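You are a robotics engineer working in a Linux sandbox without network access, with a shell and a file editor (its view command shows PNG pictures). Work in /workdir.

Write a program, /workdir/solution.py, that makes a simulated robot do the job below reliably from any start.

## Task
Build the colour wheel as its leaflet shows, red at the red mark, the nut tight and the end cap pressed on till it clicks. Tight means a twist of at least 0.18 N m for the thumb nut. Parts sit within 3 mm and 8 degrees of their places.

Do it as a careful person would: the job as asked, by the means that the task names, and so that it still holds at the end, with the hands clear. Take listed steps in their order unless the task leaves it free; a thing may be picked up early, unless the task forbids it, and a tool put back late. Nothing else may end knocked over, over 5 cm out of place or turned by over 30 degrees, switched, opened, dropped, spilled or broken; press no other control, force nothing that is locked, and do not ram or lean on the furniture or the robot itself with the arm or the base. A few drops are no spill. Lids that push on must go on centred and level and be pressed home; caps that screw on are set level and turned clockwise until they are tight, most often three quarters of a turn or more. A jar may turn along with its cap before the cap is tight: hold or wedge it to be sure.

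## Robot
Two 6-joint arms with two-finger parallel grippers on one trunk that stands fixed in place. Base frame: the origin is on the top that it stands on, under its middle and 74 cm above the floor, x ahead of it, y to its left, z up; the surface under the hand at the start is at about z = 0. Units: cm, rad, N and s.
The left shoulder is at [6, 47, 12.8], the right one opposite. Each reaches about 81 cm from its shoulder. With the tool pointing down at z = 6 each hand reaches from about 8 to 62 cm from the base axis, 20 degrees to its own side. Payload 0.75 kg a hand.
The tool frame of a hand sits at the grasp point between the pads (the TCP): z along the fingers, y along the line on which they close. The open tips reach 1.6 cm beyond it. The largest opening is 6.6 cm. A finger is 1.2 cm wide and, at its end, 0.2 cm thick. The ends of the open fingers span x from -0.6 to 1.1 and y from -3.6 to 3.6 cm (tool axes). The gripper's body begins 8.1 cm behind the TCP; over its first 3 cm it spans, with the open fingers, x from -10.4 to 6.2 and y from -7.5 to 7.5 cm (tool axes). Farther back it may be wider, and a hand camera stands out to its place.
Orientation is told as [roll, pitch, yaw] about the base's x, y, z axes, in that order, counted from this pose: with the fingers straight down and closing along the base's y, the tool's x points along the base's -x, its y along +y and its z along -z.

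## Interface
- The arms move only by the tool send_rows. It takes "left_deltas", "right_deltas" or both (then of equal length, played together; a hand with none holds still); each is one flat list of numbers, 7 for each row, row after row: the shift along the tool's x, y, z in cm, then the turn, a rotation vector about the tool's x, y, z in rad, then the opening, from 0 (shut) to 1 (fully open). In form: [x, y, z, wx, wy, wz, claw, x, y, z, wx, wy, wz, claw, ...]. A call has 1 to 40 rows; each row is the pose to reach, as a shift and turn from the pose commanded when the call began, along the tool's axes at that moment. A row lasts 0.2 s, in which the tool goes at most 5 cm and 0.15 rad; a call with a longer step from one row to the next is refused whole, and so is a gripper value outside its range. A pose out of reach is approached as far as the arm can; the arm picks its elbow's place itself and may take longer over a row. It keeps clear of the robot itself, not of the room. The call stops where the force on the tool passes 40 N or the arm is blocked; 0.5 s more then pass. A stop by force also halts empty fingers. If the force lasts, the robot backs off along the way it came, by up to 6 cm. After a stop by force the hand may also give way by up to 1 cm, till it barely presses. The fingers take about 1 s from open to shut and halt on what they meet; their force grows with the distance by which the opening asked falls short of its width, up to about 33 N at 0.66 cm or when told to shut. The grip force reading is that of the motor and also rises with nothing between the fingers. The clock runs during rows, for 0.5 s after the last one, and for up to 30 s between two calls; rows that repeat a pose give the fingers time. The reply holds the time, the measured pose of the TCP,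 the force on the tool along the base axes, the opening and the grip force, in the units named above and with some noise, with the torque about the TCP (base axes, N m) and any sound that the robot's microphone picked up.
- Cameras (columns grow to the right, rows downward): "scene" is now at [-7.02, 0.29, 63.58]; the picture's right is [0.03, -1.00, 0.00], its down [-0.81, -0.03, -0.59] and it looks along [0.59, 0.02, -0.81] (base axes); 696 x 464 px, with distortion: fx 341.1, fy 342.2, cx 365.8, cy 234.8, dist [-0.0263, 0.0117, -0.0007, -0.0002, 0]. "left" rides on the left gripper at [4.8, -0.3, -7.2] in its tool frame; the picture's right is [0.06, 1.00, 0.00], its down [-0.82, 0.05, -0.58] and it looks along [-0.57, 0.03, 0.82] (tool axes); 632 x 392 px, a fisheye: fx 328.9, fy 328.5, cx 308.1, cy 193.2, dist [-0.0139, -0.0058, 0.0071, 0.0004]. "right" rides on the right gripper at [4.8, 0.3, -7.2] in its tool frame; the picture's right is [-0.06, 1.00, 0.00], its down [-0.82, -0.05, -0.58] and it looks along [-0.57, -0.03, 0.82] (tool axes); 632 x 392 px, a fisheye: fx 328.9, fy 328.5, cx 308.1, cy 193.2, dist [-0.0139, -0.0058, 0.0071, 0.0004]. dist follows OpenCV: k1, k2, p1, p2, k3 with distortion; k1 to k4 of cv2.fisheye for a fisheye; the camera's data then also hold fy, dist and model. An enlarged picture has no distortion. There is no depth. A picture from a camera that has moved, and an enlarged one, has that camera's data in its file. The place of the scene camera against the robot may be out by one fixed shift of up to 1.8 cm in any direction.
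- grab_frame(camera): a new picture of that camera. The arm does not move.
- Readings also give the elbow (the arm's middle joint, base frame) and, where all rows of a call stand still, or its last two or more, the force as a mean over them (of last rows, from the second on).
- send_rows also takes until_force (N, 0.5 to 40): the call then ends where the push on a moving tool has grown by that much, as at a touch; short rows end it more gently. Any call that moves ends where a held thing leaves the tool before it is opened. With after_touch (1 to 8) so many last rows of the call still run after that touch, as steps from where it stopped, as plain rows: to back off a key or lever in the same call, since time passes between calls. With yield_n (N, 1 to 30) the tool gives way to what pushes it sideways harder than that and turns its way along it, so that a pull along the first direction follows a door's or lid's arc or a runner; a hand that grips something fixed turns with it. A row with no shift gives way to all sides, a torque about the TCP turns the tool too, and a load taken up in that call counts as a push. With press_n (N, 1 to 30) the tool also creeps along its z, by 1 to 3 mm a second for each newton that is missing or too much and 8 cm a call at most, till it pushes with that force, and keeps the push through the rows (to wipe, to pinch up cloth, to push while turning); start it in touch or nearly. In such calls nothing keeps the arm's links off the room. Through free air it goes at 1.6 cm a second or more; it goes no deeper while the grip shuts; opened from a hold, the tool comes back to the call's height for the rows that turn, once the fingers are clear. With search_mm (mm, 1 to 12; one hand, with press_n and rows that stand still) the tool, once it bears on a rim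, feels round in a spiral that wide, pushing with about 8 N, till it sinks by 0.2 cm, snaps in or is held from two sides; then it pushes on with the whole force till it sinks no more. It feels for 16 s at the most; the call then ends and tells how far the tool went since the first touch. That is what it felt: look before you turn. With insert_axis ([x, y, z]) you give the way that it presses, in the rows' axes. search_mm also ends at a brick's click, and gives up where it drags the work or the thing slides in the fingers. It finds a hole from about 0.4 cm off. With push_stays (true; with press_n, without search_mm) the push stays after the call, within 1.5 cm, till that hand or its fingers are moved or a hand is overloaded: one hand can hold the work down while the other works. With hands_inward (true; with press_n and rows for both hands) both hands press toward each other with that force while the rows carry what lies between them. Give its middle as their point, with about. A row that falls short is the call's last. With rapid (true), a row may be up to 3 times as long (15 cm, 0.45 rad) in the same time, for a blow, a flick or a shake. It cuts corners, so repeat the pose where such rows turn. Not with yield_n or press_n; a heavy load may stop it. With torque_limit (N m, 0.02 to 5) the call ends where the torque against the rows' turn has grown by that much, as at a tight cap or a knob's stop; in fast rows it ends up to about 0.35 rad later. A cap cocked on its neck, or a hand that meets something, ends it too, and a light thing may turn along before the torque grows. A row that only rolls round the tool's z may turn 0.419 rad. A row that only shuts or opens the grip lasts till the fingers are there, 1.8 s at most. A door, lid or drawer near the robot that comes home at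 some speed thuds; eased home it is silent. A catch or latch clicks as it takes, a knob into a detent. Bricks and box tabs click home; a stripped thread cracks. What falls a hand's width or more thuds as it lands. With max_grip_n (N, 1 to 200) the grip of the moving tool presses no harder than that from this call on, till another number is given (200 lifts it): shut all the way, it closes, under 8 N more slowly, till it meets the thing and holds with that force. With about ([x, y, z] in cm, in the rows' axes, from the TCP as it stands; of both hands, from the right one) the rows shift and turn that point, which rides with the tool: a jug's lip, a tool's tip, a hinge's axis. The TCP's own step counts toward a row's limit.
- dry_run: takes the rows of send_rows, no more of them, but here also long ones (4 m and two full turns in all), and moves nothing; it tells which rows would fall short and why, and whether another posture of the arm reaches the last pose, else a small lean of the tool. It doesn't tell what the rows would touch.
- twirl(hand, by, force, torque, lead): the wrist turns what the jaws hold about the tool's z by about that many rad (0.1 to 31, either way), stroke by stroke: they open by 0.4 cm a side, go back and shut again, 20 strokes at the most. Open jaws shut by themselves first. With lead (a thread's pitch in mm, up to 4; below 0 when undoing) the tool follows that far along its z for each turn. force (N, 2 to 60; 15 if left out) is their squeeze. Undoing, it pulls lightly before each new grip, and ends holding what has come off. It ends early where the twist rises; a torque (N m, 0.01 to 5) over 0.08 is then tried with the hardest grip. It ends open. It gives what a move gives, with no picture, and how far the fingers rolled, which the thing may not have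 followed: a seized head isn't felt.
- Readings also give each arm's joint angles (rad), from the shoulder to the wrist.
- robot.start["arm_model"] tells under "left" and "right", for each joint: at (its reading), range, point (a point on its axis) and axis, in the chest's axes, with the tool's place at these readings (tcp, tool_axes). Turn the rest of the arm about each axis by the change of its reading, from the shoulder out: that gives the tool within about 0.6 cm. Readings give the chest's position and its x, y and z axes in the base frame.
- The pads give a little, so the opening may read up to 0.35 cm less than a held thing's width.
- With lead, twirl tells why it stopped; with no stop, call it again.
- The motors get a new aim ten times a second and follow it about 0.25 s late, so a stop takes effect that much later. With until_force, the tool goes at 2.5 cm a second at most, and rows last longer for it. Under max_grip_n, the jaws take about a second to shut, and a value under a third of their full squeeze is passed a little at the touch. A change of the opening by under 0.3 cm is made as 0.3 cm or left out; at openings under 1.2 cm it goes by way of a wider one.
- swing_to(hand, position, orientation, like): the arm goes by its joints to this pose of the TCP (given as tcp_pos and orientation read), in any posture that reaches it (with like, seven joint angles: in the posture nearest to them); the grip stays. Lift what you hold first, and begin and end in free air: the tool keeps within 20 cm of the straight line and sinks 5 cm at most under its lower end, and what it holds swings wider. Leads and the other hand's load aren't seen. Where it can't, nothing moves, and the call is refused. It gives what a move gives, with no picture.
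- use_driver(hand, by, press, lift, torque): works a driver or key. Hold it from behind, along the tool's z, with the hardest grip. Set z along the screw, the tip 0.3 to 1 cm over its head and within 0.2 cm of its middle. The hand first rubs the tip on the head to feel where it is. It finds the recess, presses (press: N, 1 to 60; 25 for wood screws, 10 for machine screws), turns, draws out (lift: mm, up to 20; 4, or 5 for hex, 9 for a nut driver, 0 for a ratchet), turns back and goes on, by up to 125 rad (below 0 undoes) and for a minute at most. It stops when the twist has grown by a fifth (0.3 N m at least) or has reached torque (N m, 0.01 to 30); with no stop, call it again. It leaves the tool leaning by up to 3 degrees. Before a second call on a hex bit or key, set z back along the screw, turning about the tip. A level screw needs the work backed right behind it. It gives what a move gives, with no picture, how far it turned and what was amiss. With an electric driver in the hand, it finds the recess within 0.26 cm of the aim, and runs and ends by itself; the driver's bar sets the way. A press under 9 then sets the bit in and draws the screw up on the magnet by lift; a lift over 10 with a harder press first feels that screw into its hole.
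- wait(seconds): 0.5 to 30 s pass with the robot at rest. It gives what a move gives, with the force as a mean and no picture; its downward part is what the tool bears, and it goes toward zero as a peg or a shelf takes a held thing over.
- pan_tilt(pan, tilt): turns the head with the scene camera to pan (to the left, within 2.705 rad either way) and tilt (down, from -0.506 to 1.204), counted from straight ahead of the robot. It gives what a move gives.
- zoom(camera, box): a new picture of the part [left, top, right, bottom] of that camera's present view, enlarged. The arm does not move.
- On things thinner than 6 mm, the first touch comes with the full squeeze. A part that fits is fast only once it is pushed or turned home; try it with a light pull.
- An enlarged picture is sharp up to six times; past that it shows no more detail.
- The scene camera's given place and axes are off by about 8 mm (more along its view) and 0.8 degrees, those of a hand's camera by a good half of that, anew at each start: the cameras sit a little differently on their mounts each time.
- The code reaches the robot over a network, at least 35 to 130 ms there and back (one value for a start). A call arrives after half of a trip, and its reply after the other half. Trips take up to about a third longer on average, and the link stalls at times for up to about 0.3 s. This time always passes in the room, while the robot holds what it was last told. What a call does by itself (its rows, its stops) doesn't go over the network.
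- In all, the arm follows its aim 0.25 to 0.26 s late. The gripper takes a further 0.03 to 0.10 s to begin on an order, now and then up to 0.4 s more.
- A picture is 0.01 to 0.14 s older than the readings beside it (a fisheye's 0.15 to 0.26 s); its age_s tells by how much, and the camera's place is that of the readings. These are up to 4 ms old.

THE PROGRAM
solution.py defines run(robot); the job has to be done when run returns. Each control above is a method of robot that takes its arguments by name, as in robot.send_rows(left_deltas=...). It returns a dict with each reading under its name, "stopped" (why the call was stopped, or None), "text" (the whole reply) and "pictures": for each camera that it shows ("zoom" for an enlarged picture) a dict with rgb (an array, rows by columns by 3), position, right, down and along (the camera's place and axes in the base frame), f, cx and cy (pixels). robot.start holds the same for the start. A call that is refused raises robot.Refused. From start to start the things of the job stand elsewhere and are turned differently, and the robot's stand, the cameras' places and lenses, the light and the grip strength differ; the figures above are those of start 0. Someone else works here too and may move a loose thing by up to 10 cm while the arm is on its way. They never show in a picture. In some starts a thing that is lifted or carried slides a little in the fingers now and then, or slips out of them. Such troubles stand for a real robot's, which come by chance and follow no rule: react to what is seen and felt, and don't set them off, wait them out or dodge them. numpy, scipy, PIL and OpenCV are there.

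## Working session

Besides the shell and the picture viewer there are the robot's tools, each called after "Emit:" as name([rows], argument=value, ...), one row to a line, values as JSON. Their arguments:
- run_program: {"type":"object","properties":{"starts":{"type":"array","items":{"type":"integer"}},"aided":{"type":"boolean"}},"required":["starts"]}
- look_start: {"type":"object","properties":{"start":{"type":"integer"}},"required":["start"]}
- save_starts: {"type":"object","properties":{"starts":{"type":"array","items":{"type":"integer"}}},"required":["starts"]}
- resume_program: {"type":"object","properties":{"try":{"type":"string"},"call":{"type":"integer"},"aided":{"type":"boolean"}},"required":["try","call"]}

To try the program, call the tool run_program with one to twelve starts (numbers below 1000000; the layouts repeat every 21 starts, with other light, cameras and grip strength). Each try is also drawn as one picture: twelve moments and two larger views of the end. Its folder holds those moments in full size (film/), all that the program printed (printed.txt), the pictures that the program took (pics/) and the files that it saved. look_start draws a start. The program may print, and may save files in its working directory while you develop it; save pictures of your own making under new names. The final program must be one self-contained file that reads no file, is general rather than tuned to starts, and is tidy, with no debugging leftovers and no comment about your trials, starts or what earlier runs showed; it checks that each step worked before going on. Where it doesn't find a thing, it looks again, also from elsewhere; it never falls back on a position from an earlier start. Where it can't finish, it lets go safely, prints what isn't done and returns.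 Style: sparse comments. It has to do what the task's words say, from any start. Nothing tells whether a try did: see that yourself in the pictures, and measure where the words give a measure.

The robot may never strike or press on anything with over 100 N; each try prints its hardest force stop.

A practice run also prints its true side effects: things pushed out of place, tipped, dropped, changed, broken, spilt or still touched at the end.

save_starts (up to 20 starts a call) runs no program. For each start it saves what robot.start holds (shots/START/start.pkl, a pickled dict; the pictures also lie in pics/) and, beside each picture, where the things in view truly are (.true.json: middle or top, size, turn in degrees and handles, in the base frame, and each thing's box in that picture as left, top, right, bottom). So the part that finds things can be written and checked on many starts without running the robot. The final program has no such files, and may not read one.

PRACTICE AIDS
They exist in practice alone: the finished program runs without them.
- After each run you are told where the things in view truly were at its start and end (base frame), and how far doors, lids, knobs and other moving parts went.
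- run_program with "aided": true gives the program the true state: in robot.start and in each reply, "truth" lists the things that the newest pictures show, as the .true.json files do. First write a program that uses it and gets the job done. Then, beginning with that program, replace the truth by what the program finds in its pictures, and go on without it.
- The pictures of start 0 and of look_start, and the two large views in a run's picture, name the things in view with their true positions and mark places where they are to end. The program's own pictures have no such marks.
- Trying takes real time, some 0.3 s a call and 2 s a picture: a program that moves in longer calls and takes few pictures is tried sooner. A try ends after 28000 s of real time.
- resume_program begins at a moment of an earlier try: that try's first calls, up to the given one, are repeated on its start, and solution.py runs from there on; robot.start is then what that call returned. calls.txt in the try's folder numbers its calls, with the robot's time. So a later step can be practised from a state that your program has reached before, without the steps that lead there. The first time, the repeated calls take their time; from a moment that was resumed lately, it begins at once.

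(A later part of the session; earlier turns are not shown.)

```bash
cd /workdir/dev && cat src/e_arm.py
```

```text
# ---------------------------------------------------------------- arms

JOINTS = [0, 1, 3, 4, 5, 6]
WAIST = 1.31
SAG = np.array([0, -0.005, -0.028, 0, 0, 0])


class Arm:
    """One arm, steered by its joints so that their offsets, sag and friction can be allowed for."""

    def __init__(self, robot, side):
        self.robot, self.side = robot, side
        start = robot.start
        model, chest = start["arm_model"][side], frame(start["chest axes"], start["chest position"])
        self.zero, self.range = np.take(model["at"], JOINTS), np.take(model["range"], JOINTS, 0)
        self.points = apply(chest, np.take(model["point"], JOINTS, 0))
        self.axes = np.take(model["axis"], JOINTS, 0) @ chest[:3, :3].T
        self.axes /= norm(self.axes, axis=1, keepdims=True)
        self.twists = np.zeros((6, 4, 4))
        self.twists[:, :3, :3] = np.cross(np.eye(3), self.axes[:, None])
        self.twists[:, :3, 3] = np.cross(self.points, self.axes)
        self.tool_at_zero = chest @ frame(model["tool_axes"], model["tcp"])
        self.shoulder, elbow, wrist = self.points[[1, 2, 4]]
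        self.wrist = apply(inv(self.tool_at_zero), wrist)
        self.stretch = norm(elbow - self.shoulder) + norm(wrist - elbow)
        self.q, self.slack, self.claw = self.zero, np.zeros(6), 1.0
        self.read(start)
        self.stated_mount = inv(self.forward(self.q)) @ View(start["pictures"][side]).stated
        self.base, self.offsets, self.mount = np.eye(4), np.zeros(6), self.stated_mount
        self.white = None

    def chain(self, q):
        turn = (q - self.zero)[:, None, None]
        links = np.eye(4) + np.sin(turn) * self.twists + (1 - np.cos(turn)) * (self.twists @ self.twists)
        return np.array(list(itertools.accumulate(links, np.matmul)))

    def forward(self, q):
        return self.chain(q)[-1] @ self.tool_at_zero

    def jacobian(self, q):
        chain = self.chain(q)
        T = chain[-1] @ self.tool_at_zero
        axes = (chain[:, :3, :3] @ self.axes[..., None])[..., 0]
        points = (chain[:, :3, :3] @ self.points[..., None])[..., 0] + chain[:, :3, 3]
        return T, np.c_[np.cross(axes, T[:3, 3] - points), axes].T

    def inverse(self, goal, q):
        for _ in range(20):
            T, J = self.jacobian(q)
            error = np.r_[goal[:3, 3] - T[:3, 3], cv2.Rodrigues(goal[:3, :3] @ T[:3, :3].T)[0].ravel()]
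            step = np.linalg.solve(J, error)
            q = q + step / max(1, 2 * abs(step).max())
            if abs(step).max() < 1e-4:
                break
        return q

    def tool_at(self, q):
        return self.base @ self.forward(q + self.offsets)

    @property
    def tool(self):
        return self.tool_at(self.q)

    def posture(self, T):
        """For poses of the tool: spare reach, the waist's turn toward the trunk, wrist pitch and wrist roll."""
        T = inv(self.base) @ T
        wrist = T[..., :3, :3] @ self.wrist + T[..., :3, 3] - self.shoulder
        distance, heading = norm(wrist, axis=-1), np.arctan2(wrist[..., 1], wrist[..., 0])
        rise = np.arcsin(wrist[..., 2] / distance) - np.arccos(np.minimum(distance / self.stretch, 1))
        forearm, y, z = polar(np.cos(rise), heading, np.sin(rise)), T[..., :3, 1], T[..., :3, 2]
        hinge = np.cross(forearm, z)
        roll = np.arctan2((np.cross(hinge, y) * z).sum(-1), (hinge * y).sum(-1)) - self.offsets[5]
        return self.stretch - distance, -np.sign(self.shoulder[1]) * heading, np.arccos((forearm * z).sum(-1)), roll

    def strain(self, T):
        """How near to its limits the arm is at poses of the tool; infinite beyond them."""
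        spare, waist, pitch, roll = self.posture(T)
        rooms = np.array([(spare - 0.6) / 3, (WAIST - waist) * 10, (self.range[4, 1] - 0.08 - pitch) * 10,
                          (self.range[5, 1] - 0.08 - abs(roll)) * 3])
        return np.where((rooms > 0).all(0), (1 / (0.25 + abs(rooms))).sum(0), np.inf)

    def joints(self, T):
        """The joint readings at which the tool truly is at T, or None if it can't get there."""
        spare, waist, pitch, roll = self.posture(T)
        if spare < 0.25 or waist > WAIST + 0.025:
            return None
        q = np.array([-np.sign(self.shoulder[1]) * waist, 0.2, 1.3, 0, pitch, roll])
        q = self.inverse(inv(self.base) @ T, q) - self.offsets
        return q if (q > self.range[:, 0] + 0.01).all() and (q < self.range[:, 1] - 0.01).all() else None

    def need(self, T):
        q = self.joints(T)
        if q is None:
            raise Trouble(f"the {self.side} hand can't reach its goal")
        return q

    def read(self, reply):
        T = pose(*reply[self.side + "_tcp_pos"])
        T[:3, :3] = Rotation.from_euler("xyz", reply[self.side + "_orientation"]).as_matrix()
        self.q = self.inverse(T @ DOWN, np.take(reply[self.side + "_joint angles"], JOINTS))
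        self.width, self.reply = reply[self.side + "_width"], reply

    def friction(self, q):
        """How far the command has to lead each joint before it moves."""
        reach = norm(self.forward(q)[:2, 3] - self.shoulder[:2])
        return np.array([3.5, 1.5 + 0.21 * reach, 8, 3, 3, 4]) / 1000

    def rows(self, path):
        """The rows for a list of joint positions, with the last one and the lead of its command."""
        origin, rows, last, lead = inv(self.forward(self.q + SAG + self.slack)), [], self.q, self.slack
        for q in path:
            turning = abs(q - last) > 3e-4
            lead, last = np.where(turning, self.friction(q) * np.sign(q - last), lead), np.where(turning, q, last)
            rows += [*unpose(origin @ self.forward(last + SAG + lead)), self.claw]
        return {self.side + "_deltas": [float(x) for x in rows]}, last, lead

    def send(self, path, free=True, **options):
        """Plays a list of joint positions. With free, nothing but friction holds the arm back."""
        for first in range(0, len(path), 40):
            before = self.q
            rows, last, lead = self.rows(path[first:first + 40])
            self.read(self.robot.send_rows(**rows, **options))
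            if self.reply["stopped"] or "out of reach" in self.reply["text"]:
                self.slack = np.zeros(6)
                return False
            self.slack, band = last + lead - self.q, self.friction(self.q)
            if free:
                moved = (abs(self.q - before) > 1.5e-3) & (last != before)
                self.slack = np.where(moved, band * np.sign(lead), np.clip(self.slack, -band, band))
        return True

    def route(self, goals, pace=1.0):
        """Joint positions on the way through some poses."""
        path, last = [], self.q
        for q in map(self.need, goals):
            way = self.jacobian((q + last) / 2)[1] @ (q - last)
            count = int(max(norm(way[:3]) / 2.6, norm(way[3:]) / 0.1, abs(q - last).max() / 0.1) / pace + 1 + 1 / pace)
            share = np.linspace(0, 1, count + 1)[1:, None]
            path += list(last + (q - last) * (share - 0.04 * np.sin(2 * PI * share)))
            last = q
        return path

    def allows(self, *goals):
        """Whether the arm keeps clear of the robot itself on the way through some poses."""
        return "short" not in self.robot.dry_run(**self.rows(self.route(goals, 3)[:40])[0])["text"]

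    def swing(self, *goals):
        path = self.route(goals)
        if not self.send(path + path[-1:]):
            raise Trouble(f"the {self.side} hand was stopped on its way")

    def glide(self, goal, stride=0.5, free=True, **options):
        """Goes to a pose in a straight line."""
        start = self.tool
        way = unpose(inv(start) @ goal)
        count = int(max(norm(way[:3]) / stride, norm(way[3:]) / 0.08)) + 1
        path = [self.need(start @ pose(*way * k / count)) for k in range(1, count + 1)]
        return self.send(path + path[-1:], free, **options)

    def miss(self, goal, point=(0, 0, 0)):
        return apply(goal, point) - apply(self.tool, point)

    def settle(self, goal, across, height, point=(0, 0, 0), tries=5):
        """Brings a point of the tool close to its goal, at last with the wrist, which sticks least."""
        for _ in range(tries):
            miss, turn = self.miss(goal, point), unpose(inv(self.tool) @ goal)[3:]
            note("  miss", miss, np.degrees(turn))
            coarse = abs(miss[2]) > height or norm(turn) > 0.02 or norm(miss[:2]) > 0.3
            if not coarse and norm(miss[:2]) < across:
                return True
            step = self.need(goal) - self.q
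            if coarse:
                step[abs(step) < 1.2e-3] = 0
            else:
                J = np.array([apply(self.tool_at(self.q + e * 1e-4), point) - apply(self.tool, point)
                              for e in np.eye(6)[3:5]]).T / 1e-4
                step = np.r_[0, 0, 0, np.linalg.solve(J[:2], miss[:2]), step[5] * (abs(step[5]) > 4e-3)]
            self.send([self.q + step] * 3)
        return False

    def jaws(self, width, **options):
        self.claw = float(np.clip(width / FULL_OPEN, 0, 1))
        self.send([self.q] * 2, False, **options)

    def look(self):
        """A picture from the hand's camera, with the fingers masked."""
        view = View(self.robot.grab_frame(camera=self.side)["pictures"][self.side])
        view.mount = self.mount @ inv(self.forward(self.q) @ self.stated_mount) @ view.stated
        view.pose, view.white = self.tool @ view.mount, self.white
        view.cover_fingers(inv(view.mount), self.width)
        return view

    def calibrate(self, sightings, fingers=None):
        """Fits the base, the joints' offsets and the camera's mount to sightings of the wheel."""
        def unpack(x):
            return pose(*x[:6]) @ base, x[6:12], pose(*x[12:]) @ self.stated_mount

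        def errors(x):
            base, offsets, mount = unpack(x)
            seen = [unpose(base @ self.forward(q + offsets) @ mount @ T) / (0.04, 0.04, 0.05, 0.002, 0.002, 0.002)
                    for q, T in sightings]
            prior = np.r_[x[3:5] / 0.005, offsets / (0.005, 0.007, 0.007, 0.04, 0.03, 0.03), x[12:15] / 0.6, x[15:] / 0.007]
            if fingers is not None:
                prior = np.r_[prior, (mount[:3, 3] - fingers) / 0.03]
            return np.r_[np.ravel(seen), prior]

        base = pose(*self.base[:3, 3], rz=yaw_of(self.base))
        fit = least_squares(errors, np.zeros(18), loss="soft_l1", f_scale=2, x_scale="jac")
        self.base, self.offsets, self.mount = unpack(fit.x)
        return np.abs(fit.fun[:6 * len(sightings)]).reshape(-1, 6).max(1)
```

```bash
cd /workdir/dev && cat src/f_build.py
```

```text
# ---------------------------------------------------------------- the job

RELAY = 7


class Builder:
    def __init__(self, robot):
        self.robot = robot
        self.arms = [Arm(robot, side) for side in ("right", "left")]
        self.parts, self.placed = leaflet(), []
        self.wheel = np.eye(4)
        self.table = self.base = self.white = self.active = None

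    # -------- looking

    def overview(self):
        view = View(self.robot.grab_frame(camera="scene")["pictures"]["scene"])
        self.lens = view
        if self.base is not None:
            view.pose, view.white = self.base @ view.stated, self.white
        return view

    def close_up(self, centre, half):
        """An enlarged scene picture of a patch of the table."""
        corners = [(centre[0] + sx * half[0], centre[1] + sy * half[1], BOARD) for sx in (-1, 1) for sy in (-1, 1)]
        uv = np.clip(self.lens.project(apply(inv(self.base @ self.lens.stated), corners)), 0, self.lens.size - 1)
        view = View(self.robot.zoom(camera="scene", box=[int(x) for x in (*uv.min(0), *uv.max(0))])["pictures"]["zoom"])
        view.pose, view.white = self.base @ view.stated, self.white
        return view

    def find_the_wheel(self):
        for pan, tilt in ((0, 1.08), (0.3, 1.0), (-0.3, 1.0)):
            self.robot.pan_tilt(pan=pan, tilt=tilt)
            view = self.overview()
            T, share, _ = find_wheel(view, inv(view.stated) @ pose(33, 0, -TABLE), 15)
            if share > 0.5:
                break
        else:
            raise Trouble("the wheel's base was not found")
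        self.base = inv(view.stated @ T)
        near = self.close_up((0, 0), (13, 13))
        T, _, _ = near.fit_wheel(inv(near.pose), [], (1, 1, 1, 0.05, 0.05, 0.05), (8, 4, 3, 2))
        self.base, self.white = inv(near.stated @ T), bare_face(near, T)
        view.pose, view.white = self.base @ view.stated, self.white
        self.bare = view
        for arm in self.arms:
            arm.base = self.base

    def survey(self, parts, patches):
        """Looks for parts in some (centre, half size) of the table."""
        views = [(self.close_up(centre, np.add(half, 4)), centre, half) for centre, half in patches]
        for view, _, _ in views:
            view.cover(WHEEL, inv(view.pose) @ self.wheel, HIDDEN)
            view.cover(POST, inv(view.pose) @ self.wheel, HIDDEN, margin=3)
        for part in parts:
            fit, T = locate(views, part, self.table)
            part.lies = T if fit > 0.3 else None
            for view, _, _ in views if fit > 0.3 else []:
                view.cover(part.shape, inv(view.pose) @ T, HIDDEN, margin=1)

    def whole_table(self):
        return [((x, y), (14, 17)) for x in (-18, 9) for y in (-31, 2, 35)]

    def calibrate(self, arm):
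        """Looks at the wheel from several sides to learn how the arm and its camera really sit."""
        x, y, _ = apply(arm.base, arm.shoulder)
        sightings, fingers = [], []
        for side, distance, height, turn, lean, roll in ((0, 11, 15, 0, 0, 0), (-0.7, 9, 12, -1.3, 0.1, 0.2),
                                                         (0.7, 9, 12, 1.3, 0.1, -0.2), (0, 7, 12, 0, 0.25, 0),
                                                         (0, 19, 7, 0, 0.05, 0), (0, 12, 11, 0, -0.25, 0)):
            toward = pose(rz=np.arctan2(y, x))
            goal = toward @ pose(*polar(distance, side, height), rz=turn + PI) @ pose(rx=roll, ry=-lean) @ DOWN
            while arm.posture(goal)[0] < 1:
                goal[:3, 3] += 0.5 * toward[:3, 0]
            arm.swing(goal)
            view = arm.look()
            if sightings:
                T, share, _ = view.fit_wheel(inv(view.pose), [], (1, 1, 1, 0.05, 0.05, 0.05), (40, 20, 10, 5, 3, 2))
            if not sightings or share < 0.6:
                T, share, _ = find_wheel(view, inv(view.pose), 7)
            if share < 0.5:
                continue
            if not sightings:
                arm.base, arm.white = inv(view.pose @ T) @ arm.base, bare_face(view, T)
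            sightings.append((arm.q, inv(arm.mount) @ view.mount @ T))
            errors = arm.calibrate(sightings)
            if len(sightings) > 3:
                rows = finger_edges(arm.width)
                T, share, _ = view.fit(inv(view.mount), lambda T: (rows, 0 * view.levels),
                                       (0.15, 0.15, 0.15, 1e-4, 1e-4, 1e-4), (14, 7, 4, 2), faint=0.1)
                if share > 0.7:
                    fingers.append(inv(T)[:3, 3])
        if len(sightings) < 4:
            raise Trouble(f"the {arm.side} hand's camera did not find the wheel")
        errors = arm.calibrate(sightings, np.median(fingers, 0) if fingers else None)
        note("calib", arm.side, errors, unpose(inv(arm.base)), np.degrees(arm.offsets), unpose(arm.mount @ inv(arm.stated_mount)), len(fingers))

    def sight_wheel(self, view, placed):
        fitted = [(part.shape, part.seat) for part in placed]
        guess = inv(view.pose) @ self.wheel
        for spread, spans in ((0.2, (10, 5, 3, 2)), (1.0, (45, 22, 11, 5, 3, 2))):
            T, share, count = view.fit_wheel(guess, fitted, (spread, spread, 0.15, 0.004, 0.004, spread / 10), spans)
            note("wheel", unpose(view.pose @ T), share, count)
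            if share > 0.5 and count > 40:
                self.wheel = view.pose @ T
                return
        raise Trouble("the wheel's base is not where it was")

    # -------- getting about

    def obstacles(self, without, margin):
        things = [(WHEEL, self.wheel), (POST, self.wheel)]
        things += [(part.shape, self.wheel @ part.seat) for part in self.placed]
        things += [(part.shape, part.lies) for part in self.parts if part.lies is not None and part is not without]
        return self.table.heights(things, margin)

    def park(self, arm):
        goal = arm.base @ pose(28, arm.shoulder[1], 24) @ DOWN
        if self.active is arm:
            self.travel(arm, goal)
            self.active = None
        else:
            arm.swing(goal)

    def use(self, arm):
        if self.active not in (None, arm):
            self.park(self.active)
        self.active = arm

    def travel(self, arm, goal, part=None, hold=None):
        """Takes the hand, with a part held at the pose hold, to a goal by a low way that is free."""
        points = [BODY] + [finger_hull(side, arm.width)[::2].reshape(-1, 3) for side in (-1, 1)]
        if part:
            points += [apply(hold, share * part.shape.outline) for share in (0.5, 1)]
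        points, heights, start = np.vstack(points), self.obstacles(part, 1.25), arm.tool

        def free(poses):
            joints = [arm.joints(T) for T in poses]
            if any(q is None for q in joints):
                return False
            for a, b in zip(joints, joints[1:]):
                for q in np.linspace(a, b, int(abs(b - a).max() * 15 + abs(b - a)[:3].max() * 30) + 2):
                    T = arm.tool_at(q)
                    straight = min(norm((T - end)[:2, 3]) + 4 * norm((T - end)[:3, :3]) for end in (start, goal)) < 1.5
                    if not straight and self.table.clearance(heights, apply(T, points)) < (0.6 if part else 1.2):
                        return False
            return True

        middle = arm.tool_at((arm.q + arm.need(goal)) / 2)
        ends = sorted(itertools.product((0, 1.5, 3, 5, 8, 11), repeat=2),
                      key=lambda rise: max(start[2, 3] + rise[0], goal[2, 3] + rise[1]) + 0.1 * sum(rise))
        for rise, fall in ends:
            a, b = raised(start, rise), raised(goal, fall)
            detours = [frame(middle[:3, :3].T, apply(self.wheel, polar(13, angle, max(a[2, 3], b[2, 3]))))
                       for angle in np.arange(12) * PI / 6] if part else []
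            detours.sort(key=lambda T: norm((T - a)[:3, 3]) + norm((T - b)[:3, 3]))
            for way in [[a, b]] + [[a, T, b] for T in detours[:5]]:
                stops = way[0 if rise else 1:] + [goal] * (fall > 0)
                if free(way) and arm.allows(*stops):
                    return arm.swing(*stops)
        raise Trouble(f"the {arm.side} hand has no free way")

    # -------- planning

    def effort(self, arm, grip, places, rise, heights, fingers=True):
        """How awkward it is to hold a shape at each of some places and to lift it, and its best turn there."""
        turned = places[:, None] @ grip.shape.turns
        T = turned @ grip.tool
        cost = (arm.strain(T) + arm.strain(raised(T, rise))) / 2
        T = T[cost < np.inf]
        body = apply(T, BODY)
        room = self.table.clearance(heights[1], body)
        extra = np.where(room > 0.3, 2 / (0.2 + abs(room)), np.inf)
        extra += np.maximum(0, 12 - norm(body[..., :2] - apply(arm.base, arm.shoulder)[:2], axis=-1).min(-1))
        if fingers:
            tips = np.vstack([finger_hull(side, grip.opening)[:12:2].reshape(-1, 3) for side in (-1, 1)])
            extra += 20 * np.maximum(0, -self.table.clearance(heights[0], apply(T, tips)))
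        cost[cost < np.inf] += extra
        return cost.min(1), turned[np.arange(len(places)), cost.argmin(1)]

    def plans(self, part):
        """Ways to go on with a part, the easiest first: to its seat, or by way of a free spot."""
        shape = part.shape
        heights = self.obstacles(part, 0.25), self.obstacles(part, 1.0)
        over = shape.height + 1 if shape.spin > PI else POST_TOP + 1 - part.seat[2, 3]
        ways = list(itertools.product(self.arms, grips(shape)))
        puts = {way: self.effort(*way, (self.wheel @ part.seat)[None], over, heights, False)
                for way in ways if not way[1].rough}
        takes = {way: self.effort(*way, part.lies[None], 4, heights) for way in puts}
        found = [(way[1].cost + takes[way][0][0] + put[0], way, inv(self.wheel) @ target[0], True)
                 for way, (put, target) in puts.items()]
        if min(plan[0] for plan in found) > 14 or part.refused:
            takes = {way: self.effort(*way, part.lies[None], 4, heights) for way in ways}
            easiest = sorted(ways, key=lambda way: way[1].cost + takes[way][0][0])[:8 + 4 * len(part.refused)]
            spots = self.spots(shape, heights[1])
            stops = {way: self.effort(*way, spots, 4, heights) for way in {*easiest, *puts}}
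            onward = np.min([way[1].cost + stops[way][0] + put for way, (put, _) in puts.items()], 0)
            onward = np.minimum(onward, RELAY + np.min(
                [way[1].cost + stops[way][0] + (stops[way][0] + onward).min() for way in puts], 0))
            for way in easiest:
                total = way[1].cost + takes[way][0][0] + stops[way][0] + onward + RELAY
                found.append((total.min(), way, stops[way][1][total.argmin()], False))
        found.sort(key=lambda plan: plan[0])
        return [(cost, *way, takes[way][1][0], target, final) for cost, way, target, final in found if cost < np.inf]

    def spots(self, shape, heights):
        """Poses in which a shape would lie flat and free."""
        centres = np.array(list(itertools.product(np.arange(-20, 12, 2.0), np.arange(-26, 32, 3.0), [0])))
        under = self.table.at(heights, centres[:, None] + polar(
            np.linspace(0, shape.size - 0.3, 5)[:, None], np.arange(24) * PI / 12).reshape(-1, 3))
        centres[:, 2] = self.table.at(self.table.floor, centres)
        return np.array([pose(*centre, rz=yaw) for centre in centres[(under == centres[:, 2:]).all(1)]
                         for yaw in np.arange(0, max(shape.spin, 0.01), PI / 8)])

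    def choose(self, part):
        """The easiest plan whose grip the arm can take without meeting the robot itself."""
        for _ in range(4):
            for plan in self.plans(part)[:8]:
                _, arm, grip, source, target, final = plan
                key = (arm.side, *np.round(grip.tool.ravel(), 2))
                if key in part.refused:
                    continue
                self.use(arm)
                arm.claw = 1.0
                if arm.allows(raised(source @ grip.tool, 4), source @ grip.tool):
                    note("plan", part.name, plan[0], arm.side, unpose(grip.tool @ DOWN), unpose(source), unpose(target), final)
                    return plan[1:]
                part.refused.append(key)
                if len(part.refused) == 1:
                    break
        raise Trouble(f"no hand can bring the {part.name} to its place")

    # -------- picking up

    def pick(self, arm, part, grip, source):
        """Takes a part; returns its pose in the tool's frame, or None if the plan has to be made anew."""
        shape = part.shape
        self.travel(arm, raised(source @ grip.tool, 4))
        fit, T = locate([(arm.look(), source[:2, 3], (3, 3))], part, self.table)
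        note("hover", part.name, fit, None if T is None else unpose(T))
        if fit < 0.4:
            part.lies = None
            return None
        part.lies = nearest_turn(shape, T, source)
        change = unpose(inv(source) @ part.lies)
        if norm(change[:2]) > 2 or norm(change[3:]) > 0.4 or any(
                arm.joints(raised(part.lies @ grip.tool, z)) is None for z in (0, 3)):
            return None
        arm.glide(raised(part.lies @ grip.tool, shape.depth + 0.8), 1.0)
        view = arm.look()
        T, share, _ = view.fit_shape(shape, inv(view.pose) @ part.lies, (0.2, 0.2, 0.15, 0.02, 0.02, 0.04), (12, 6, 3, 2))
        note("close", unpose(view.pose @ T), share, colour_match(view, part, T))
        if share * colour_match(view, part, T) ** 0.5 < 0.4:
            arm.glide(raised(arm.tool, 2), 1.0)
            return None
        part.lies = nearest_turn(shape, view.pose @ T, source)
        goal = part.lies @ grip.tool
        arm.jaws(grip.opening)
        arm.settle(raised(goal, shape.depth + 0.6), 0.15, 0.4, tries=2)
        arm.glide(raised(goal, 0.25), 0.4)
        for _ in range(2):
            if 0.06 < -arm.miss(goal)[2] < 0.7:
                arm.glide(goal)
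        note("at grip", unpose(inv(goal) @ arm.tool))
        hold = inv(arm.tool) @ part.lies
        if abs(arm.miss(goal)[2]) < 0.3:
            arm.jaws(0)
        note("width", arm.width, arm.reply[arm.side + "_grip_force"])
        if not holds(arm, grip):
            arm.jaws(grip.opening)
            arm.glide(raised(arm.tool, 3), 1.0)
            return None
        hold[1, 3] = inv(grip.tool)[1, 3]
        arm.glide(raised(arm.tool, 2), 0.6)
        return hold

    # -------- putting down

    def inspect(self, arm, part, grip, hold, view):
        """The pose of the held part in the tool's frame, from a picture, in which it is then masked."""
        if not holds(arm, grip):
            raise Trouble(f"the {part.name} slipped out")
        guess = inv(view.mount) @ hold
        sigma = (0.3, 0.3, 0.2, 0.08, 0.08, 0.08) if grip.rough else (0.3, 0.05, 0.15, 0.02, 0.05, 0.03)
        T, share, count = view.fit_shape(part.shape, guess, sigma, (16, 8, 4, 3, 2))
        note("hold", unpose(inv(guess) @ T), share, count)
        view.cover(part.shape, T, HIDDEN, margin=3)
        turn = 0 if part.shape.spin else -yaw_of(inv(guess) @ T)
        return view.mount @ T @ pose(rz=turn)

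    def set_down(self, arm, part, grip, hold, spot):
        self.travel(arm, raised(spot, 2.5) @ grip.tool, part, hold)
        hold = self.inspect(arm, part, grip, hold, arm.look())
        goal = spot @ inv(hold)
        if arm.joints(raised(goal, 2)) is None:
            goal = spot @ grip.tool
            goal = raised(goal, spot[2, 3] - apply(goal @ hold, part.shape.outline)[:, 2].min())
        arm.glide(raised(goal, 0.5))
        arm.glide(raised(goal, -0.2), 0.2, free=False)
        part.lies, part.refused = at_height(arm.tool @ hold, spot[2, 3]), []
        note("set down", unpose(inv(spot) @ arm.tool @ hold))
        arm.jaws(grip.opening)
        arm.glide(raised(arm.tool, 3), 1.0)

    def fit_block(self, arm, part, grip, hold, seat):
        shape = part.shape
        between = 1.3 if shape is COLOUR_BLOCK else 1.8

        def goal(z, out=0.0):
            return self.wheel @ seat @ pose(0, out, z) @ inv(hold)

        def off():
            return unpose(inv(self.wheel @ seat) @ arm.tool @ hold)

        self.travel(arm, goal(shape.height + 0.9, 0.3), part, hold)
        for attempt in range(2):
            view = arm.look()
            hold = self.inspect(arm, part, grip, hold, view)
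            self.sight_wheel(view, self.placed)
            arm.glide(goal(shape.height + 0.4, 0.3), 0.3)
            arm.settle(goal(shape.height + 0.4, 0.3), 0.15, 0.25, hold[:3, 3], 3)
            note("over", off())
            arm.glide(goal(between + 0.1, 0.3), 0.3)
            note("between", off(), arm.reply[arm.side + "_ft_force"])
            arm.glide(goal(between), 0.15)
            arm.settle(goal(between), 0.07, 0.25, hold[:3, 3])
            note("aimed", off(), arm.reply[arm.side + "_ft_force"])
            arm.glide(goal(0.4), 0.15, free=False)
            note("in", off(), arm.reply[arm.side + "_ft_force"])
            arm.glide(goal(-0.25), 0.2, free=False)
            note("down", off(), arm.reply[arm.side + "_ft_force"])
            if off()[2] < 0.3:
                break
            arm.glide(goal(shape.height + 0.9, 0.3))
        arm.jaws(shape.width + 0.5)
        arm.glide(raised(arm.tool, 3), 0.7)

    def fit_on_post(self, arm, part, grip, hold, seat):
        def goal(z):
            return self.wheel @ at_height(seat, z) @ inv(hold)

        def off():
            return unpose(inv(self.wheel @ at_height(seat, 0)) @ arm.tool @ hold)

        self.travel(arm, goal(POST_TOP + 1), part, hold)
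        for attempt in range(3):
            view = arm.look()
            hold = self.inspect(arm, part, grip, hold, view)
            self.sight_wheel(view, self.placed)
            arm.glide(goal(POST_TOP + 0.35), 0.3)
            arm.settle(goal(POST_TOP + 0.35), 0.06, 0.2, hold[:3, 3], 6)
            note("aimed", off(), arm.reply[arm.side + "_ft_force"])
            arm.glide(goal(POST_TOP - 0.7), 0.15, free=False)
            note("in", off(), arm.reply[arm.side + "_ft_force"])
            if part.shape in (NUT, CAP):
                return
            if off()[2] < POST_TOP - 0.3:
                break
            arm.glide(goal(POST_TOP + 1))
        for z in np.linspace(POST_TOP - 0.7, seat[2, 3] + 0.3, 4)[1:]:
            arm.glide(goal(z), 0.4)
            note("slide", off(), arm.reply[arm.side + "_ft_force"])
        arm.glide(goal(seat[2, 3] - 0.15), 0.2, free=False)
        note("down", off(), arm.reply[arm.side + "_ft_force"])
        arm.jaws(part.shape.width + 0.8)
        arm.glide(at_height(arm.tool, POST_TOP + TIP + 1), 1.0)

    def assemble(self, part):
        for attempt in range(6):
            if part.lies is None:
                raise Trouble("lost")
            arm, grip, source, target, final = self.choose(part)
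            hold = self.pick(arm, part, grip, source)
            if hold is None:
                continue
            if not final:
                self.set_down(arm, part, grip, hold, target)
                continue
            (self.fit_block if part.shape.spin > PI else self.fit_on_post)(arm, part, grip, hold, target)
            part.lies = None
            self.placed.append(part)
            return

    def prepare(self):
        for arm in self.arms:
            self.park(arm)
        self.find_the_wheel()
        for arm in self.arms:
            self.calibrate(arm)
            self.park(arm)
        self.table = Table(self.bare, self.arms[0].base)
        del self.bare
        self.survey(self.parts, self.whole_table())


def holds(arm, grip):
    return abs(arm.width - grip.width + 0.1) < (0.9 if grip.rough else 0.4)


def nearest_turn(shape, T, like):
    """The same pose of a symmetric shape, turned as nearly like another as can be."""
    turn = wrap(yaw_of(like) - yaw_of(T))
    return T @ pose(rz=shape.spin * round(turn / shape.spin) if shape.spin else turn)
```

```bash
cd /workdir/dev && cat src/c_view.py src/d_find.py src/d_table.py dev.py x1.py build.sh ed.py lib.py
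```

```text
# ---------------------------------------------------------------- pictures

HIDDEN = 250.0


class View:
    """A picture with its lens, and a map of what covers what."""

    def __init__(self, picture):
        self.image = picture["rgb"].astype(np.float32)
        self.size = np.array(self.image.shape[1::-1])
        self.f = np.array([picture["f"], picture.get("fy", picture["f"])])
        self.centre = np.array([picture["cx"], picture["cy"]])
        self.model, self.k = picture.get("model"), picture.get("dist")
        self.stated = frame([picture["right"], picture["down"], picture["along"]], picture["position"])
        self.levels = np.zeros(self.image.shape[:2], np.float32)
        self.shadow = 0.6 if self.model == "fisheye" else 0.2

    def project(self, points):
        xy, z, k = points[..., :2], points[..., 2:], self.k
        if self.model == "fisheye":
            r = norm(xy, axis=-1, keepdims=True) + 1e-9
            t = np.minimum(np.arctan2(r, z), 1.5)
            xy = xy / r * t * np.polyval([k[3], k[2], k[1], k[0], 1], t * t)
        else:
            xy = np.clip(xy / np.maximum(z, 0.1), -20, 20)
            if self.model:
                r2 = np.minimum((xy * xy).sum(-1, keepdims=True), 3)
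                p = np.array([k[3], k[2]])
                xy = xy * (np.polyval([k[4], k[1], k[0], 1], r2) + 2 * (xy @ p)[..., None]) + r2 * p
        return xy * self.f + self.centre

    def normals(self, T, points, tangents):
        uv = self.project(apply(T, points))
        along = self.project(apply(T, points + 0.01 * tangents)) - uv
        return uv, along[:, ::-1] * (1, -1) / (norm(along, axis=1, keepdims=True) + 1e-12)

    def sample(self, uv):
        return cv2.remap(self.image, uv.astype(np.float32), None, cv2.INTER_LINEAR, borderMode=cv2.BORDER_REPLICATE)

    @staticmethod
    def level_at(levels, uv):
        return cv2.remap(levels, uv.astype(np.float32), None, cv2.INTER_NEAREST, borderValue=HIDDEN)

    def paint(self, levels, points, level, margin=0):
        corners = np.rint(self.project(points) * 8).astype(np.int32)
        cv2.fillPoly(levels, [corners], level, shift=3)
        if margin:
            cv2.polylines(levels, [corners], True, level, 2 * margin, shift=3)

    def cover(self, shape, T, level, levels=None, margin=0):
        levels = self.levels if levels is None else levels
        for z in np.linspace(shape.foot, shape.height, int(4 + 20 * shape.height / shape.size ** 1.5)):
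            self.paint(levels, apply(T, shape.outline + (0, 0, z)), level - 0.5, margin)
        self.paint(levels, apply(T, shape.outline + (0, 0, shape.height)), level)

    def cover_fingers(self, tool, width):
        for side in (-1, 1):
            hull = self.project(apply(tool, finger_hull(side, width)))
            for a, b in zip(hull, hull[1:]):
                corners = cv2.convexHull(np.rint(np.vstack([a, b])).astype(np.int32))
                cv2.fillPoly(self.levels, [corners], HIDDEN)
                cv2.polylines(self.levels, [corners], True, HIDDEN, int(self.f[0] / 70))

    def top_view(self, T, centre, half, z, scale):
        """The plane at height z around centre, x along the rows and y along the columns."""
        x, y = (np.arange(-h, h + 1e-6, scale) + c for c, h in zip(centre, half))
        grid = np.stack(np.broadcast_arrays(x[:, None], y[None], z), -1)
        uv = self.project(apply(T, grid))
        return grid, self.sample(uv), self.level_at(self.levels, uv) == 0

    def responses(self, T, rows, span, levels):
        """How much each edge shows at each half pixel across it."""
        uv, normal = self.normals(T, rows[:, :3], rows[:, 3:6])
        across = uv[:, None] + np.arange(-span - 4, span + 4.1, 0.5)[:, None] * normal[:, None]
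        along = normal[:, None, ::-1] * (1, -1)
        strip = sum(self.sample(across + k * along) for k in (-1, 0, 1))
        strip /= strip.mean((1, 2), keepdims=True) + 60

        def at(k):
            return strip[:, 8 + k:strip.shape[1] - 8 + k]

        def dip(half, inner):
            floor = sum(at(k) for k in range(-inner, inner + 1)) / (2 * inner + 1)
            return 2 * (np.minimum(at(half), at(-half)) - floor).min(-1)

        kind = rows[:, 6:7]
        response = np.where(kind == STEP, norm(at(2) - at(-2), axis=-1), np.where(kind == LINE, dip(6, 1), dip(8, 4)))
        hidden = self.level_at(levels, across) > rows[:, 7:8]
        hidden = maximum_filter1d(hidden, 7, axis=1)[:, 8:-8]
        return uv, normal, np.where(hidden, 0, np.maximum(response, 0)), ~hidden[:, 2 * span]

    def jacobian(self, T, rows, uv, normal):
        shifted = [self.project(apply(T @ pose(*e), rows[:, :3])) for e in np.eye(6) * 1e-4]
        return ((np.array(shifted) - uv) * normal).sum(-1).T / 1e-4

    def fit(self, T, model, sigma, spans, prior=None, faint=0.05):
        """Refines the pose T of a model in the camera's frame; sigma tells how sure the prior is.

        Wide spans are searched at random, narrow ones by least squares. Returns the pose,
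        the share of the visible edges that were found, and their number.
        """
        prior = T if prior is None else prior
        sure = np.diag(1 / np.square(sigma))
        random = np.random.default_rng(0)
        for span in spans:
            rows, levels = model(T)
            uv, normal, response, visible = self.responses(T, rows, span, levels)
            if visible.sum() < 10:
                return T, 0.0, 0
            J = self.jacobian(T, rows, uv, normal)
            away = unpose(inv(prior) @ T)
            step = np.zeros(6)
            if span > 6:
                score = np.clip(response / (4 * faint), 0, 1) * rows[:, 8:9]
                spread = np.linalg.cholesky(inv(J[visible].T @ J[visible] * 9 / span ** 2 / visible.sum() + sure))
                for scale in (0.7, 0.45, 0.3, 0.18, 0.1):
                    blur = max(1.0, span * scale * 0.3)
                    soft = gaussian_filter1d(maximum_filter1d(score, int(2 * blur) | 1, axis=1), blur, axis=1)
                    tries = step + random.normal(size=(600, 6)) @ spread.T * scale
                    column = np.clip(np.rint((tries @ J.T + span) * 2).astype(int), 0, 4 * span)
                    total = soft[np.arange(len(J)), column].sum(1) - 0.5 * (np.square(tries + away) @ sure).sum(1)
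                    step = tries[np.argsort(-total)[:6]].mean(0)
            else:
                offsets = np.arange(-span, span + 0.1, 0.5)
                peaks = np.where(response[:, 1:-1] >= np.maximum(response[:, 2:], response[:, :-2]), response[:, 1:-1], 0)
                j = 1 + np.argmax(peaks * np.exp(-0.5 * (offsets[1:-1] / span) ** 2), 1)
                i = np.arange(len(J))
                a, b, c = response[i, j - 1], response[i, j], response[i, j + 1]
                found = offsets[j] + np.clip(0.25 * (a - c) / np.minimum(a - 2 * b + c, -1e-6), -0.3, 0.3)
                strength = np.clip((peaks[i, j - 1] - faint) / (2 * faint), 0, 1) * visible * (np.minimum(a, c) > 0)
                for _ in range(6):
                    w = rows[:, 8] * strength / (1 + ((found - J @ step) * 5 / span) ** 2)
                    step = np.linalg.solve(J.T @ (J * w[:, None]) + sure, J.T @ (w * found) - sure @ away)
            T = T @ pose(*step)
        good = ((strength > 0) & (abs(found - J @ step) < 1.0)).sum()
        return T, good / visible.sum(), good

    def fit_shape(self, shape, T, sigma, spans, prior=None, faint=0.05):
        def model(T):
            levels = np.zeros_like(self.levels)
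            self.paint(levels, apply(T, shape.outline + (0, 0, shape.height)), 1.0)
            levels = cv2.erode(levels, np.ones((5, 5), np.uint8))
            return shape.edges(self, T), np.maximum(levels, self.levels)
        return self.fit(T, model, sigma, spans, prior, faint)

    def fit_wheel(self, T, placed, sigma, spans, prior=None):
        def model(T):
            levels, rows = np.zeros_like(self.levels), [PRINT]
            for shape, seat in sorted(placed, key=lambda item: item[0].height + item[1][2, 3]):
                level = 10 * (shape.height + seat[2, 3])
                self.cover(shape, T @ seat, level, levels)
                if len(shape.holes) == 2:
                    rows.append(moved(seat, shape.edges(self, T @ seat, level, 0.3)[::2]))
            self.cover(POST, T, 10 * POST_TOP, levels)
            return np.vstack(rows), np.maximum(levels, self.levels)
        return self.fit(T, model, sigma, spans, prior)


# ---------------------------------------------------------------- finding things

def find_wheel(view, guess, reach):
    """The pose of the bare wheel in the camera's frame, sought within reach of a guess."""
    scale = 0.25
    grid, top, seen = view.top_view(guess, (0, 0), (reach + 14, reach + 14), 0, scale)
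    pale = np.log(top[..., 2] + 10)
    pale[~seen] = pale[seen].mean()
    r = np.hypot(*np.mgrid[-52:53, -52:53]) * scale
    template = np.where(r < RIM, 1.0, np.where(r < 13, -2.0, 0.0)).astype(np.float32)
    score = cv2.matchTemplate(pale, template - template.mean(), cv2.TM_CCOEFF_NORMED)
    i, j = np.unravel_index(score.argmax(), score.shape)
    centred = guess @ pose(*grid[i + 52, j + 52])
    angles = np.arange(180) * PI / 90
    rim = view.sample(view.project(apply(centred, polar(np.linspace(9.2, 11, 7)[:, None], angles))))
    red = np.clip(np.log((rim[..., 0] + 5) / (rim[..., 1] + 5)) - 0.55, 0, 0.4).sum(0)
    turn = np.angle((red * np.exp(1j * angles)).sum())
    fits = [view.fit_wheel(centred @ pose(rz=a), [], (1, 1, 1, 0.05, 0.05, 0.08), (30, 15, 8, 4, 3, 2))
            for a in (turn, wrap(8 * turn) / -8 + turn)]
    return max(fits, key=lambda fit: fit[2])


def tones(rgb, white):
    """Log lightness, redness and blueness against the wheel's bare face."""
    c = np.log((rgb + 8) / (white + 8))
    return np.stack([c.mean(-1), c[..., 0] - c[..., 1], c[..., 2] - c[..., 1]], -1)


def likeness(tone, colour, shadow):
    """1 where a tone fits a part's colour, which a shadow may darken by the given amount."""
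    light = tone[..., 0] - colour[0]
    light = np.where(light < 0, np.minimum(light + shadow, 0), light)
    hue = np.array(colour[1:])
    strength = np.clip(tone[..., 1:] @ hue / (hue @ hue), 0.7, 1.2)
    off = norm(tone[..., 1:] - strength[..., None] * hue, axis=-1)
    return np.exp(-0.5 * (light / (0.22 + 0.3 * norm(hue))) ** 2 - 0.5 * (off / (0.09 + 0.08 * norm(hue))) ** 2)


def stencils(shape, yaw, scale):
    """Filters that score a shape's face against its surroundings, and its holes."""
    half = int((shape.size + 0.9) / scale)
    face, holes = np.zeros((2, 2 * half + 1, 2 * half + 1), np.uint8)

    def cells(points):
        return np.rint((apply(pose(rz=yaw), points)[:, 1::-1] / scale + half) * 8).astype(np.int32)

    cv2.fillPoly(face, [cells(shape.outline)], 1, shift=3)
    for hole in shape.holes:
        cv2.circle(holes, cells(hole[None])[0].tolist(), int(6.4 * shape.bore / scale), 1, -1, shift=3)
    around = cv2.distanceTransform(1 - face, cv2.DIST_L2, 3) * scale
    band = (around > 0.1) & (around < 0.8)
    face = cv2.erode(face, np.ones((3, 3), np.uint8)) > cv2.dilate(holes, np.ones((3, 3), np.uint8))
    return (face / face.sum() - 0.6 * band / band.sum()).astype(np.float32), holes / np.float32(max(holes.sum(), 1))


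def bare_face(view, T):
    uv = view.project(apply(T, polar(np.array([[6.3], [8.5], [10]]), np.arange(60) * PI / 30)))
    return np.median(view.sample(uv)[view.level_at(view.levels, uv) == 0], 0)


def candidates(view, part, centre, half, foot, scale, count):
    """Likely flat poses of a part around centre, with their scores, the best first."""
    shape = part.shape
    grid, top, seen = view.top_view(inv(view.pose), centre, np.add(half, shape.size + 1), foot + shape.height, scale / 2)
    grid, seen, top = grid[::2, ::2], seen[::2, ::2], cv2.GaussianBlur(top, (0, 0), 1.0)[::2, ::2]
    tone = tones(top, view.white).astype(np.float32)
    like = (likeness(tone, part.colour, view.shadow) * seen).astype(np.float32)
    plug = cv2.getStructuringElement(cv2.MORPH_ELLIPSE, (int(1.3 / scale) | 1,) * 2)
    dark = np.clip(cv2.morphologyEx(tone[..., 0].copy(), cv2.MORPH_BLACKHAT, plug) / 0.7, 0, 1)
    dark *= cv2.morphologyEx(like, cv2.MORPH_CLOSE, plug)
    best, best_yaw = np.full(like.shape, -1.0), np.zeros(like.shape)
    for yaw in np.arange(0, max(shape.spin, 0.01), 4 * scale / shape.size) if like.max() > 0.3 else []:
        face, holes = stencils(shape, yaw, scale)
        score = cv2.filter2D(like, -1, face) + 0.5 * cv2.filter2D(dark, -1, holes)
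        best_yaw[score > best] = yaw
        best = np.maximum(best, score)
    best[(abs(grid[..., :2] - centre) > half).any(-1)] = -1
    found = []
    while len(found) < count and best.max() > 0.15:
        i = np.unravel_index(best.argmax(), best.shape)
        found.append((best[i], pose(*grid[i][:2], foot, rz=best_yaw[i])))
        best[norm(grid - grid[i], axis=-1) < 2] = -1
    return found


def colour_match(view, part, T):
    """How well the top face of a part that lies at T in the camera's frame shows its colour."""
    shape = part.shape
    uv = view.project(apply(T, np.multiply.outer((0.68, 0.85), shape.outline) + (0, 0, shape.height)))
    seen = view.level_at(view.levels, uv) == 0
    return likeness(tones(view.sample(uv), view.white), part.colour, view.shadow)[seen].sum() / max(seen.sum(), seen.size / 2)


def measure(view, part, guess, table):
    """Refines a rough pose of a part on the table. Returns how well it fits, and the pose."""
    shape, eye = part.shape, view.pose[:3, 3]
    low, high = table.floor_under(shape, guess)
    top = apply(guess, (0, 0, shape.height))
    top = eye + (top - eye) * ((low + high) / 2 + shape.height - eye[2]) / (top[2] - eye[2])
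    guess = pose(*top - (0, 0, shape.height), rz=yaw_of(guess))
    tilt = 0.2 if high > low else 0.02
    span = int(np.clip(view.f[0] / norm(top - eye) * (0.3 + 2 * tilt), 4, 30))
    spans = [s for s in (span, span // 2) if s > 6] + [min(span, 5), 3, 2]
    T, share, _ = view.fit_shape(shape, inv(view.pose) @ guess, (0.4, 0.4, 0.15 + 2 * tilt, tilt, tilt, 0.12), spans)
    return share * colour_match(view, part, T) ** 0.5, view.pose @ T


def locate(views, part, table):
    """The best fitting pose of a part in any of some (view, centre, half size), and how well it fits."""
    coarse = min(0.4, part.shape.width / 8)
    rough = [(score, view, T) for view, centre, half in views
             for score, T in candidates(view, part, centre, half, BOARD, coarse, 3)]
    rough.sort(key=lambda item: -item[0])
    fits = [(0.0, None)]
    for score, view, T in rough[:4]:
        if score > 0.6 * rough[0][0]:
            for _, T in candidates(view, part, T[:2, 3], (1, 1), BOARD, coarse / 2.5, 1):
                flips = (0, PI) if part.shape.spin > PI else (0,)
                fits += [measure(view, part, T @ pose(rz=flip), table) for flip in flips]
    return max(fits, key=lambda fit: fit[0])
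# ---------------------------------------------------------------- the table

class Table:
    """What stands where, as a map of heights."""
    CELL, CORNER, SIZE = 0.25, np.array([-60.0, -90.0]), (480, 720)

    def __init__(self, view, base):
        grid, top, seen = view.top_view(inv(view.pose), (0, 0), (30, 60), BOARD, 0.25)
        tone = tones(cv2.GaussianBlur(top, (0, 0), 1), view.white)
        wood = (tone[..., 1] - tone[..., 2] > 0.22) & (tone[..., 1] > 0.05) & (tone[..., 2] < -0.1) & seen
        wood = cv2.morphologyEx(wood.astype(np.uint8), cv2.MORPH_OPEN, np.ones((5, 5), np.uint8))
        wood[norm(grid[..., :2], axis=-1) < RIM + 1] = 1
        labels = cv2.connectedComponents(wood)[1]
        wood = labels == labels[120, 240]
        local = apply(inv(base), grid[wood])
        spans = []
        for axis in (0, 1):
            counts, bins = np.histogram(local[:, axis], np.arange(-100, 100, 0.5))
            full = np.flatnonzero(counts > 0.5 * np.percentile(counts[counts > 0], 70))
            spans.append((bins[full[0]], bins[full[-1] + 1]))
        (near, far), (right, left) = self.spans = spans
        cells = np.stack(np.indices(self.SIZE), -1) * self.CELL + self.CORNER
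        x, y, _ = np.moveaxis(apply(inv(base), np.dstack([cells, np.zeros(self.SIZE)])), -1, 0)
        self.floor = np.where((x > near) & (x < far) & (y > right) & (y < left), BOARD, TABLE).astype(np.float32)
        leaflets = np.where(x > far, BOARD + 1.25 * (x - far), TABLE)
        robot = np.where(np.hypot(x, y) < 4, 80, np.where(np.hypot(x - 5, abs(y) - 47) < 8, 8, TABLE))
        self.fixed = np.maximum.reduce([self.floor, leaflets, robot, np.where(abs(y) > 58, 12, TABLE)]).astype(np.float32)

    def at(self, heights, points):
        cells = np.clip(np.rint((points[..., :2] - self.CORNER) / self.CELL).astype(int), 0, np.subtract(self.SIZE, 1))
        return heights[cells[..., 0], cells[..., 1]]

    def floor_under(self, shape, T):
        floor = self.at(self.floor, apply(T, 1.15 * shape.outline))
        return floor.min(), floor.max()

    def heights(self, things, margin):
        """The map with some (shape, pose) on it, everything widened by a margin."""
        heights = self.fixed.copy()
        for top, shape, T in sorted(((apply(T, shape.outline)[:, 2].max() + shape.height, shape, T)
                                     for shape, T in things), key=lambda item: item[0]):
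            cells = (apply(T, shape.outline)[:, :2] - self.CORNER) / self.CELL
            cv2.fillPoly(heights, [np.rint(cells[:, ::-1]).astype(np.int32)], float(top))
        width = 2 * round(margin / self.CELL) + 1
        return cv2.dilate(heights, cv2.getStructuringElement(cv2.MORPH_ELLIPSE, (width, width)))

    def clearance(self, heights, points):
        return (points[..., 2] - self.at(heights, points)).min(-1)


# ---- dev only
import pickle, time, traceback, os
np.set_printoptions(suppress=True, precision=2, linewidth=200)
LOG = []
NOTES = open("notes.txt", "w")
def note(*a):
    a = [np.r_[x[:3], np.degrees(x[3:])] if isinstance(x, np.ndarray) and x.shape == (6,) and a[0] != "calib" else round(float(x), 2) if isinstance(x, (float, np.floating)) else x for x in a]
    print(f"#{CALL0 + len(LOG)}", *a, file=NOTES, flush=True)
CALL0 = 0
class Rec:
    def __init__(s, r): s.r = r; s.start = r.start; s.Refused = r.Refused
    def __getattr__(s, n):
        def f(**k):
            r = getattr(s.r, n)(**k)
            LOG.append((n, k, {a: b for a, b in r.items() if a != "pictures"}))
            if r.get("stopped"): note("STOP", r["stopped"])
            for l in r["text"].splitlines():
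                if not l.startswith(("t:", "left", "right", "chest", "head")) and n not in ("zoom", "grab_frame"): note("TEXT", l)
            return r
        return f
VIEWS = []
def _wrap(name):
    old = getattr(View, name)
    def f(self, *a, **k):
        r = old(self, *a, **k)
        VIEWS.append((getattr(self, "call", -1), name, r, [x for x in a if isinstance(x, np.ndarray)], next((n for n, s in SHAPES.items() if s is a[0]), None)))
        return r
    setattr(View, name, f)
SHAPES = {n: globals()[n] for n in "COLOUR_BLOCK SHADE_BLOCK HUB POINTER COLLAR NUT CAP".split()}
_wrap("fit_shape"); _wrap("fit_wheel")
_init = View.__init__
def _vi(self, p): _init(self, p); self.call = CALL0 + len(LOG)
View.__init__ = _vi
POSES = {}
def _keep(cls, name):
    old = getattr(cls, name)
    def f(self, *a, **k):
        v = old(self, *a, **k)
        POSES[v.call] = {n: getattr(v, n, None) for n in ("pose", "mount", "white")}; POSES[v.call]["width"] = getattr(self, "width", None)
        return v
    setattr(cls, name, f)
_keep(Arm, "look"); _keep(Builder, "close_up"); _keep(Builder, "overview")
def state(b):
    return dict(call=CALL0 + len(LOG), b={k: v for k, v in b.__dict__.items() if k not in ("robot", "arms", "parts", "placed", "table", "active", "lens")},
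                lens={k: v for k, v in b.lens.__dict__.items() if k not in ("image", "levels")},
                arms=[{k: v for k, v in a.__dict__.items() if k != "robot"} for a in b.arms], lies=[p.lies for p in b.parts],
                placed=[b.parts.index(p) for p in b.placed], active=b.arms.index(b.active) if b.active else None)
STATES = {}
def check(b, tag):
    STATES[tag] = pickle.loads(pickle.dumps(state(b))); note("CHECKPOINT", tag)
def restore(robot, run, tag):
    global CALL0
    d = pickle.load(open(f"/workdir/runs/{run}/log.pkl", "rb")); s = d["states"][tag]; CALL0 = s["call"]
    b = Builder.__new__(Builder); b.__dict__.update(s["b"]); b.robot = robot; b.arms = []
    for x in s["arms"]:
        a = Arm.__new__(Arm); a.__dict__.update(x); a.robot = robot; b.arms.append(a)
    b.parts = leaflet()
    for p, l in zip(b.parts, s["lies"]): p.lies = l
    b.placed = [b.parts[i] for i in s["placed"]]; b.active = None if s["active"] is None else b.arms[s["active"]]
    b.table = Table.__new__(Table); b.table.__dict__.update(d["table"]); b.lens = View.__new__(View); b.lens.__dict__.update(s["lens"])
    return b
def dump(b):
    pickle.dump(dict(log=LOG, views=VIEWS, poses=POSES, states=STATES, table=b.table.__dict__ if b and b.table else None, call0=CALL0), open("log.pkl", "wb"))
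def run(robot):
    b = Builder(Rec(robot))
    try:
        t=time.process_time()
        b.prepare()
        note("spans", b.table.spans, time.process_time()-t)
        check(b, "ready")
        for i in (8, 12, 13, 14, 15):
            b.assemble(b.parts[i]); check(b, i)
    except Exception:
        traceback.print_exc(file=NOTES)
    dump(b); NOTES.flush()
#!/bin/bash
# usage: build.sh [experiment.py]
cd /workdir/dev
python - "$@" <<'P'
import glob,sys
s='\n\n'.join(open(f).read().rstrip('\n')+'\n' for f in sorted(glob.glob('src/*.py')))
if len(sys.argv)>1: s+=open('dev.py').read()+open(sys.argv[1]).read()
else: s=''.join(l for l in s.splitlines(True) if not l.lstrip().startswith('note('))
compile(s,'s','exec'); open('../solution.py','w').write(s)
P
def sub(f,a,b):
    f='/workdir/dev/src/'+f; s=open(f).read(); assert a in s,(f,a); open(f,'w').write(s.replace(a,b,1))
def cut(f,a,b,new):
    f='/workdir/dev/src/'+f; s=open(f).read(); i=s.index(a); j=s.index(b,i) if b else len(s); open(f,'w').write(s[:i]+new+s[j:])
import os,glob,json,pickle,sys
from PIL import Image
_d=os.path.dirname(os.path.abspath(__file__))
note=lambda *a:None
exec(compile(''.join(open(f).read() for f in sorted(glob.glob(_d+'/src/*.py'))),'sol','exec'))
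np.set_printoptions(suppress=True,precision=3,linewidth=170)
def load(path):
    d=json.load(open(path+'.json')); d['rgb']=np.array(Image.open(path+'.png').convert('RGB')); return d
def draw(v,items,s=2,mask=True):
    im=v.image.copy()
    if mask: im[v.levels>=HIDDEN,2]+=50
    im=cv2.resize(np.clip(im,0,255).astype(np.uint8),None,fx=s,fy=s,interpolation=cv2.INTER_CUBIC)
    for T,P in items:
        for u in v.project(apply(T,P[:,:3])):
            cv2.circle(im,tuple(np.rint(((u+.5)*s-.5)*8).astype(int).tolist()),6,(0,255,0),-1,cv2.LINE_AA,3)
    return im
def grid(ims,cols,out='/tmp/a.png'):
    H=max(i.shape[0] for i in ims); W=max(i.shape[1] for i in ims); rows=-(-len(ims)//cols)
    o=np.zeros((rows*H,cols*W,3),np.uint8)
    for k,i in enumerate(ims): o[k//cols*H:k//cols*H+i.shape[0],k%cols*W:k%cols*W+i.shape[1]]=i
    Image.fromarray(o).save(out)
import types
def runlog(run): return pickle.load(open(f'{_d}/../runs/{run}/log.pkl','rb'))
def view_of(run,call,d=None):
    d=d or runlog(run); calls=[d['call0']+i for i,l in enumerate(d['log'],1) if l[0] in('zoom','grab_frame')]
    fs=sorted(glob.glob(f'{_d}/../runs/{run}/pics/*.json'),key=lambda f:int(os.path.basename(f).split('_')[0])); f=fs[len(fs)-len(calls)+calls.index(call)][:-5]
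    v=View(load(f)); v.__dict__.update(d['poses'].get(call,{}))
    if getattr(v,'mount',None) is not None: v.cover_fingers(inv(v.mount),v.width)
    return v
def table_of(d):
    t=Table.__new__(Table); t.__dict__.update(d['table']); return t
```

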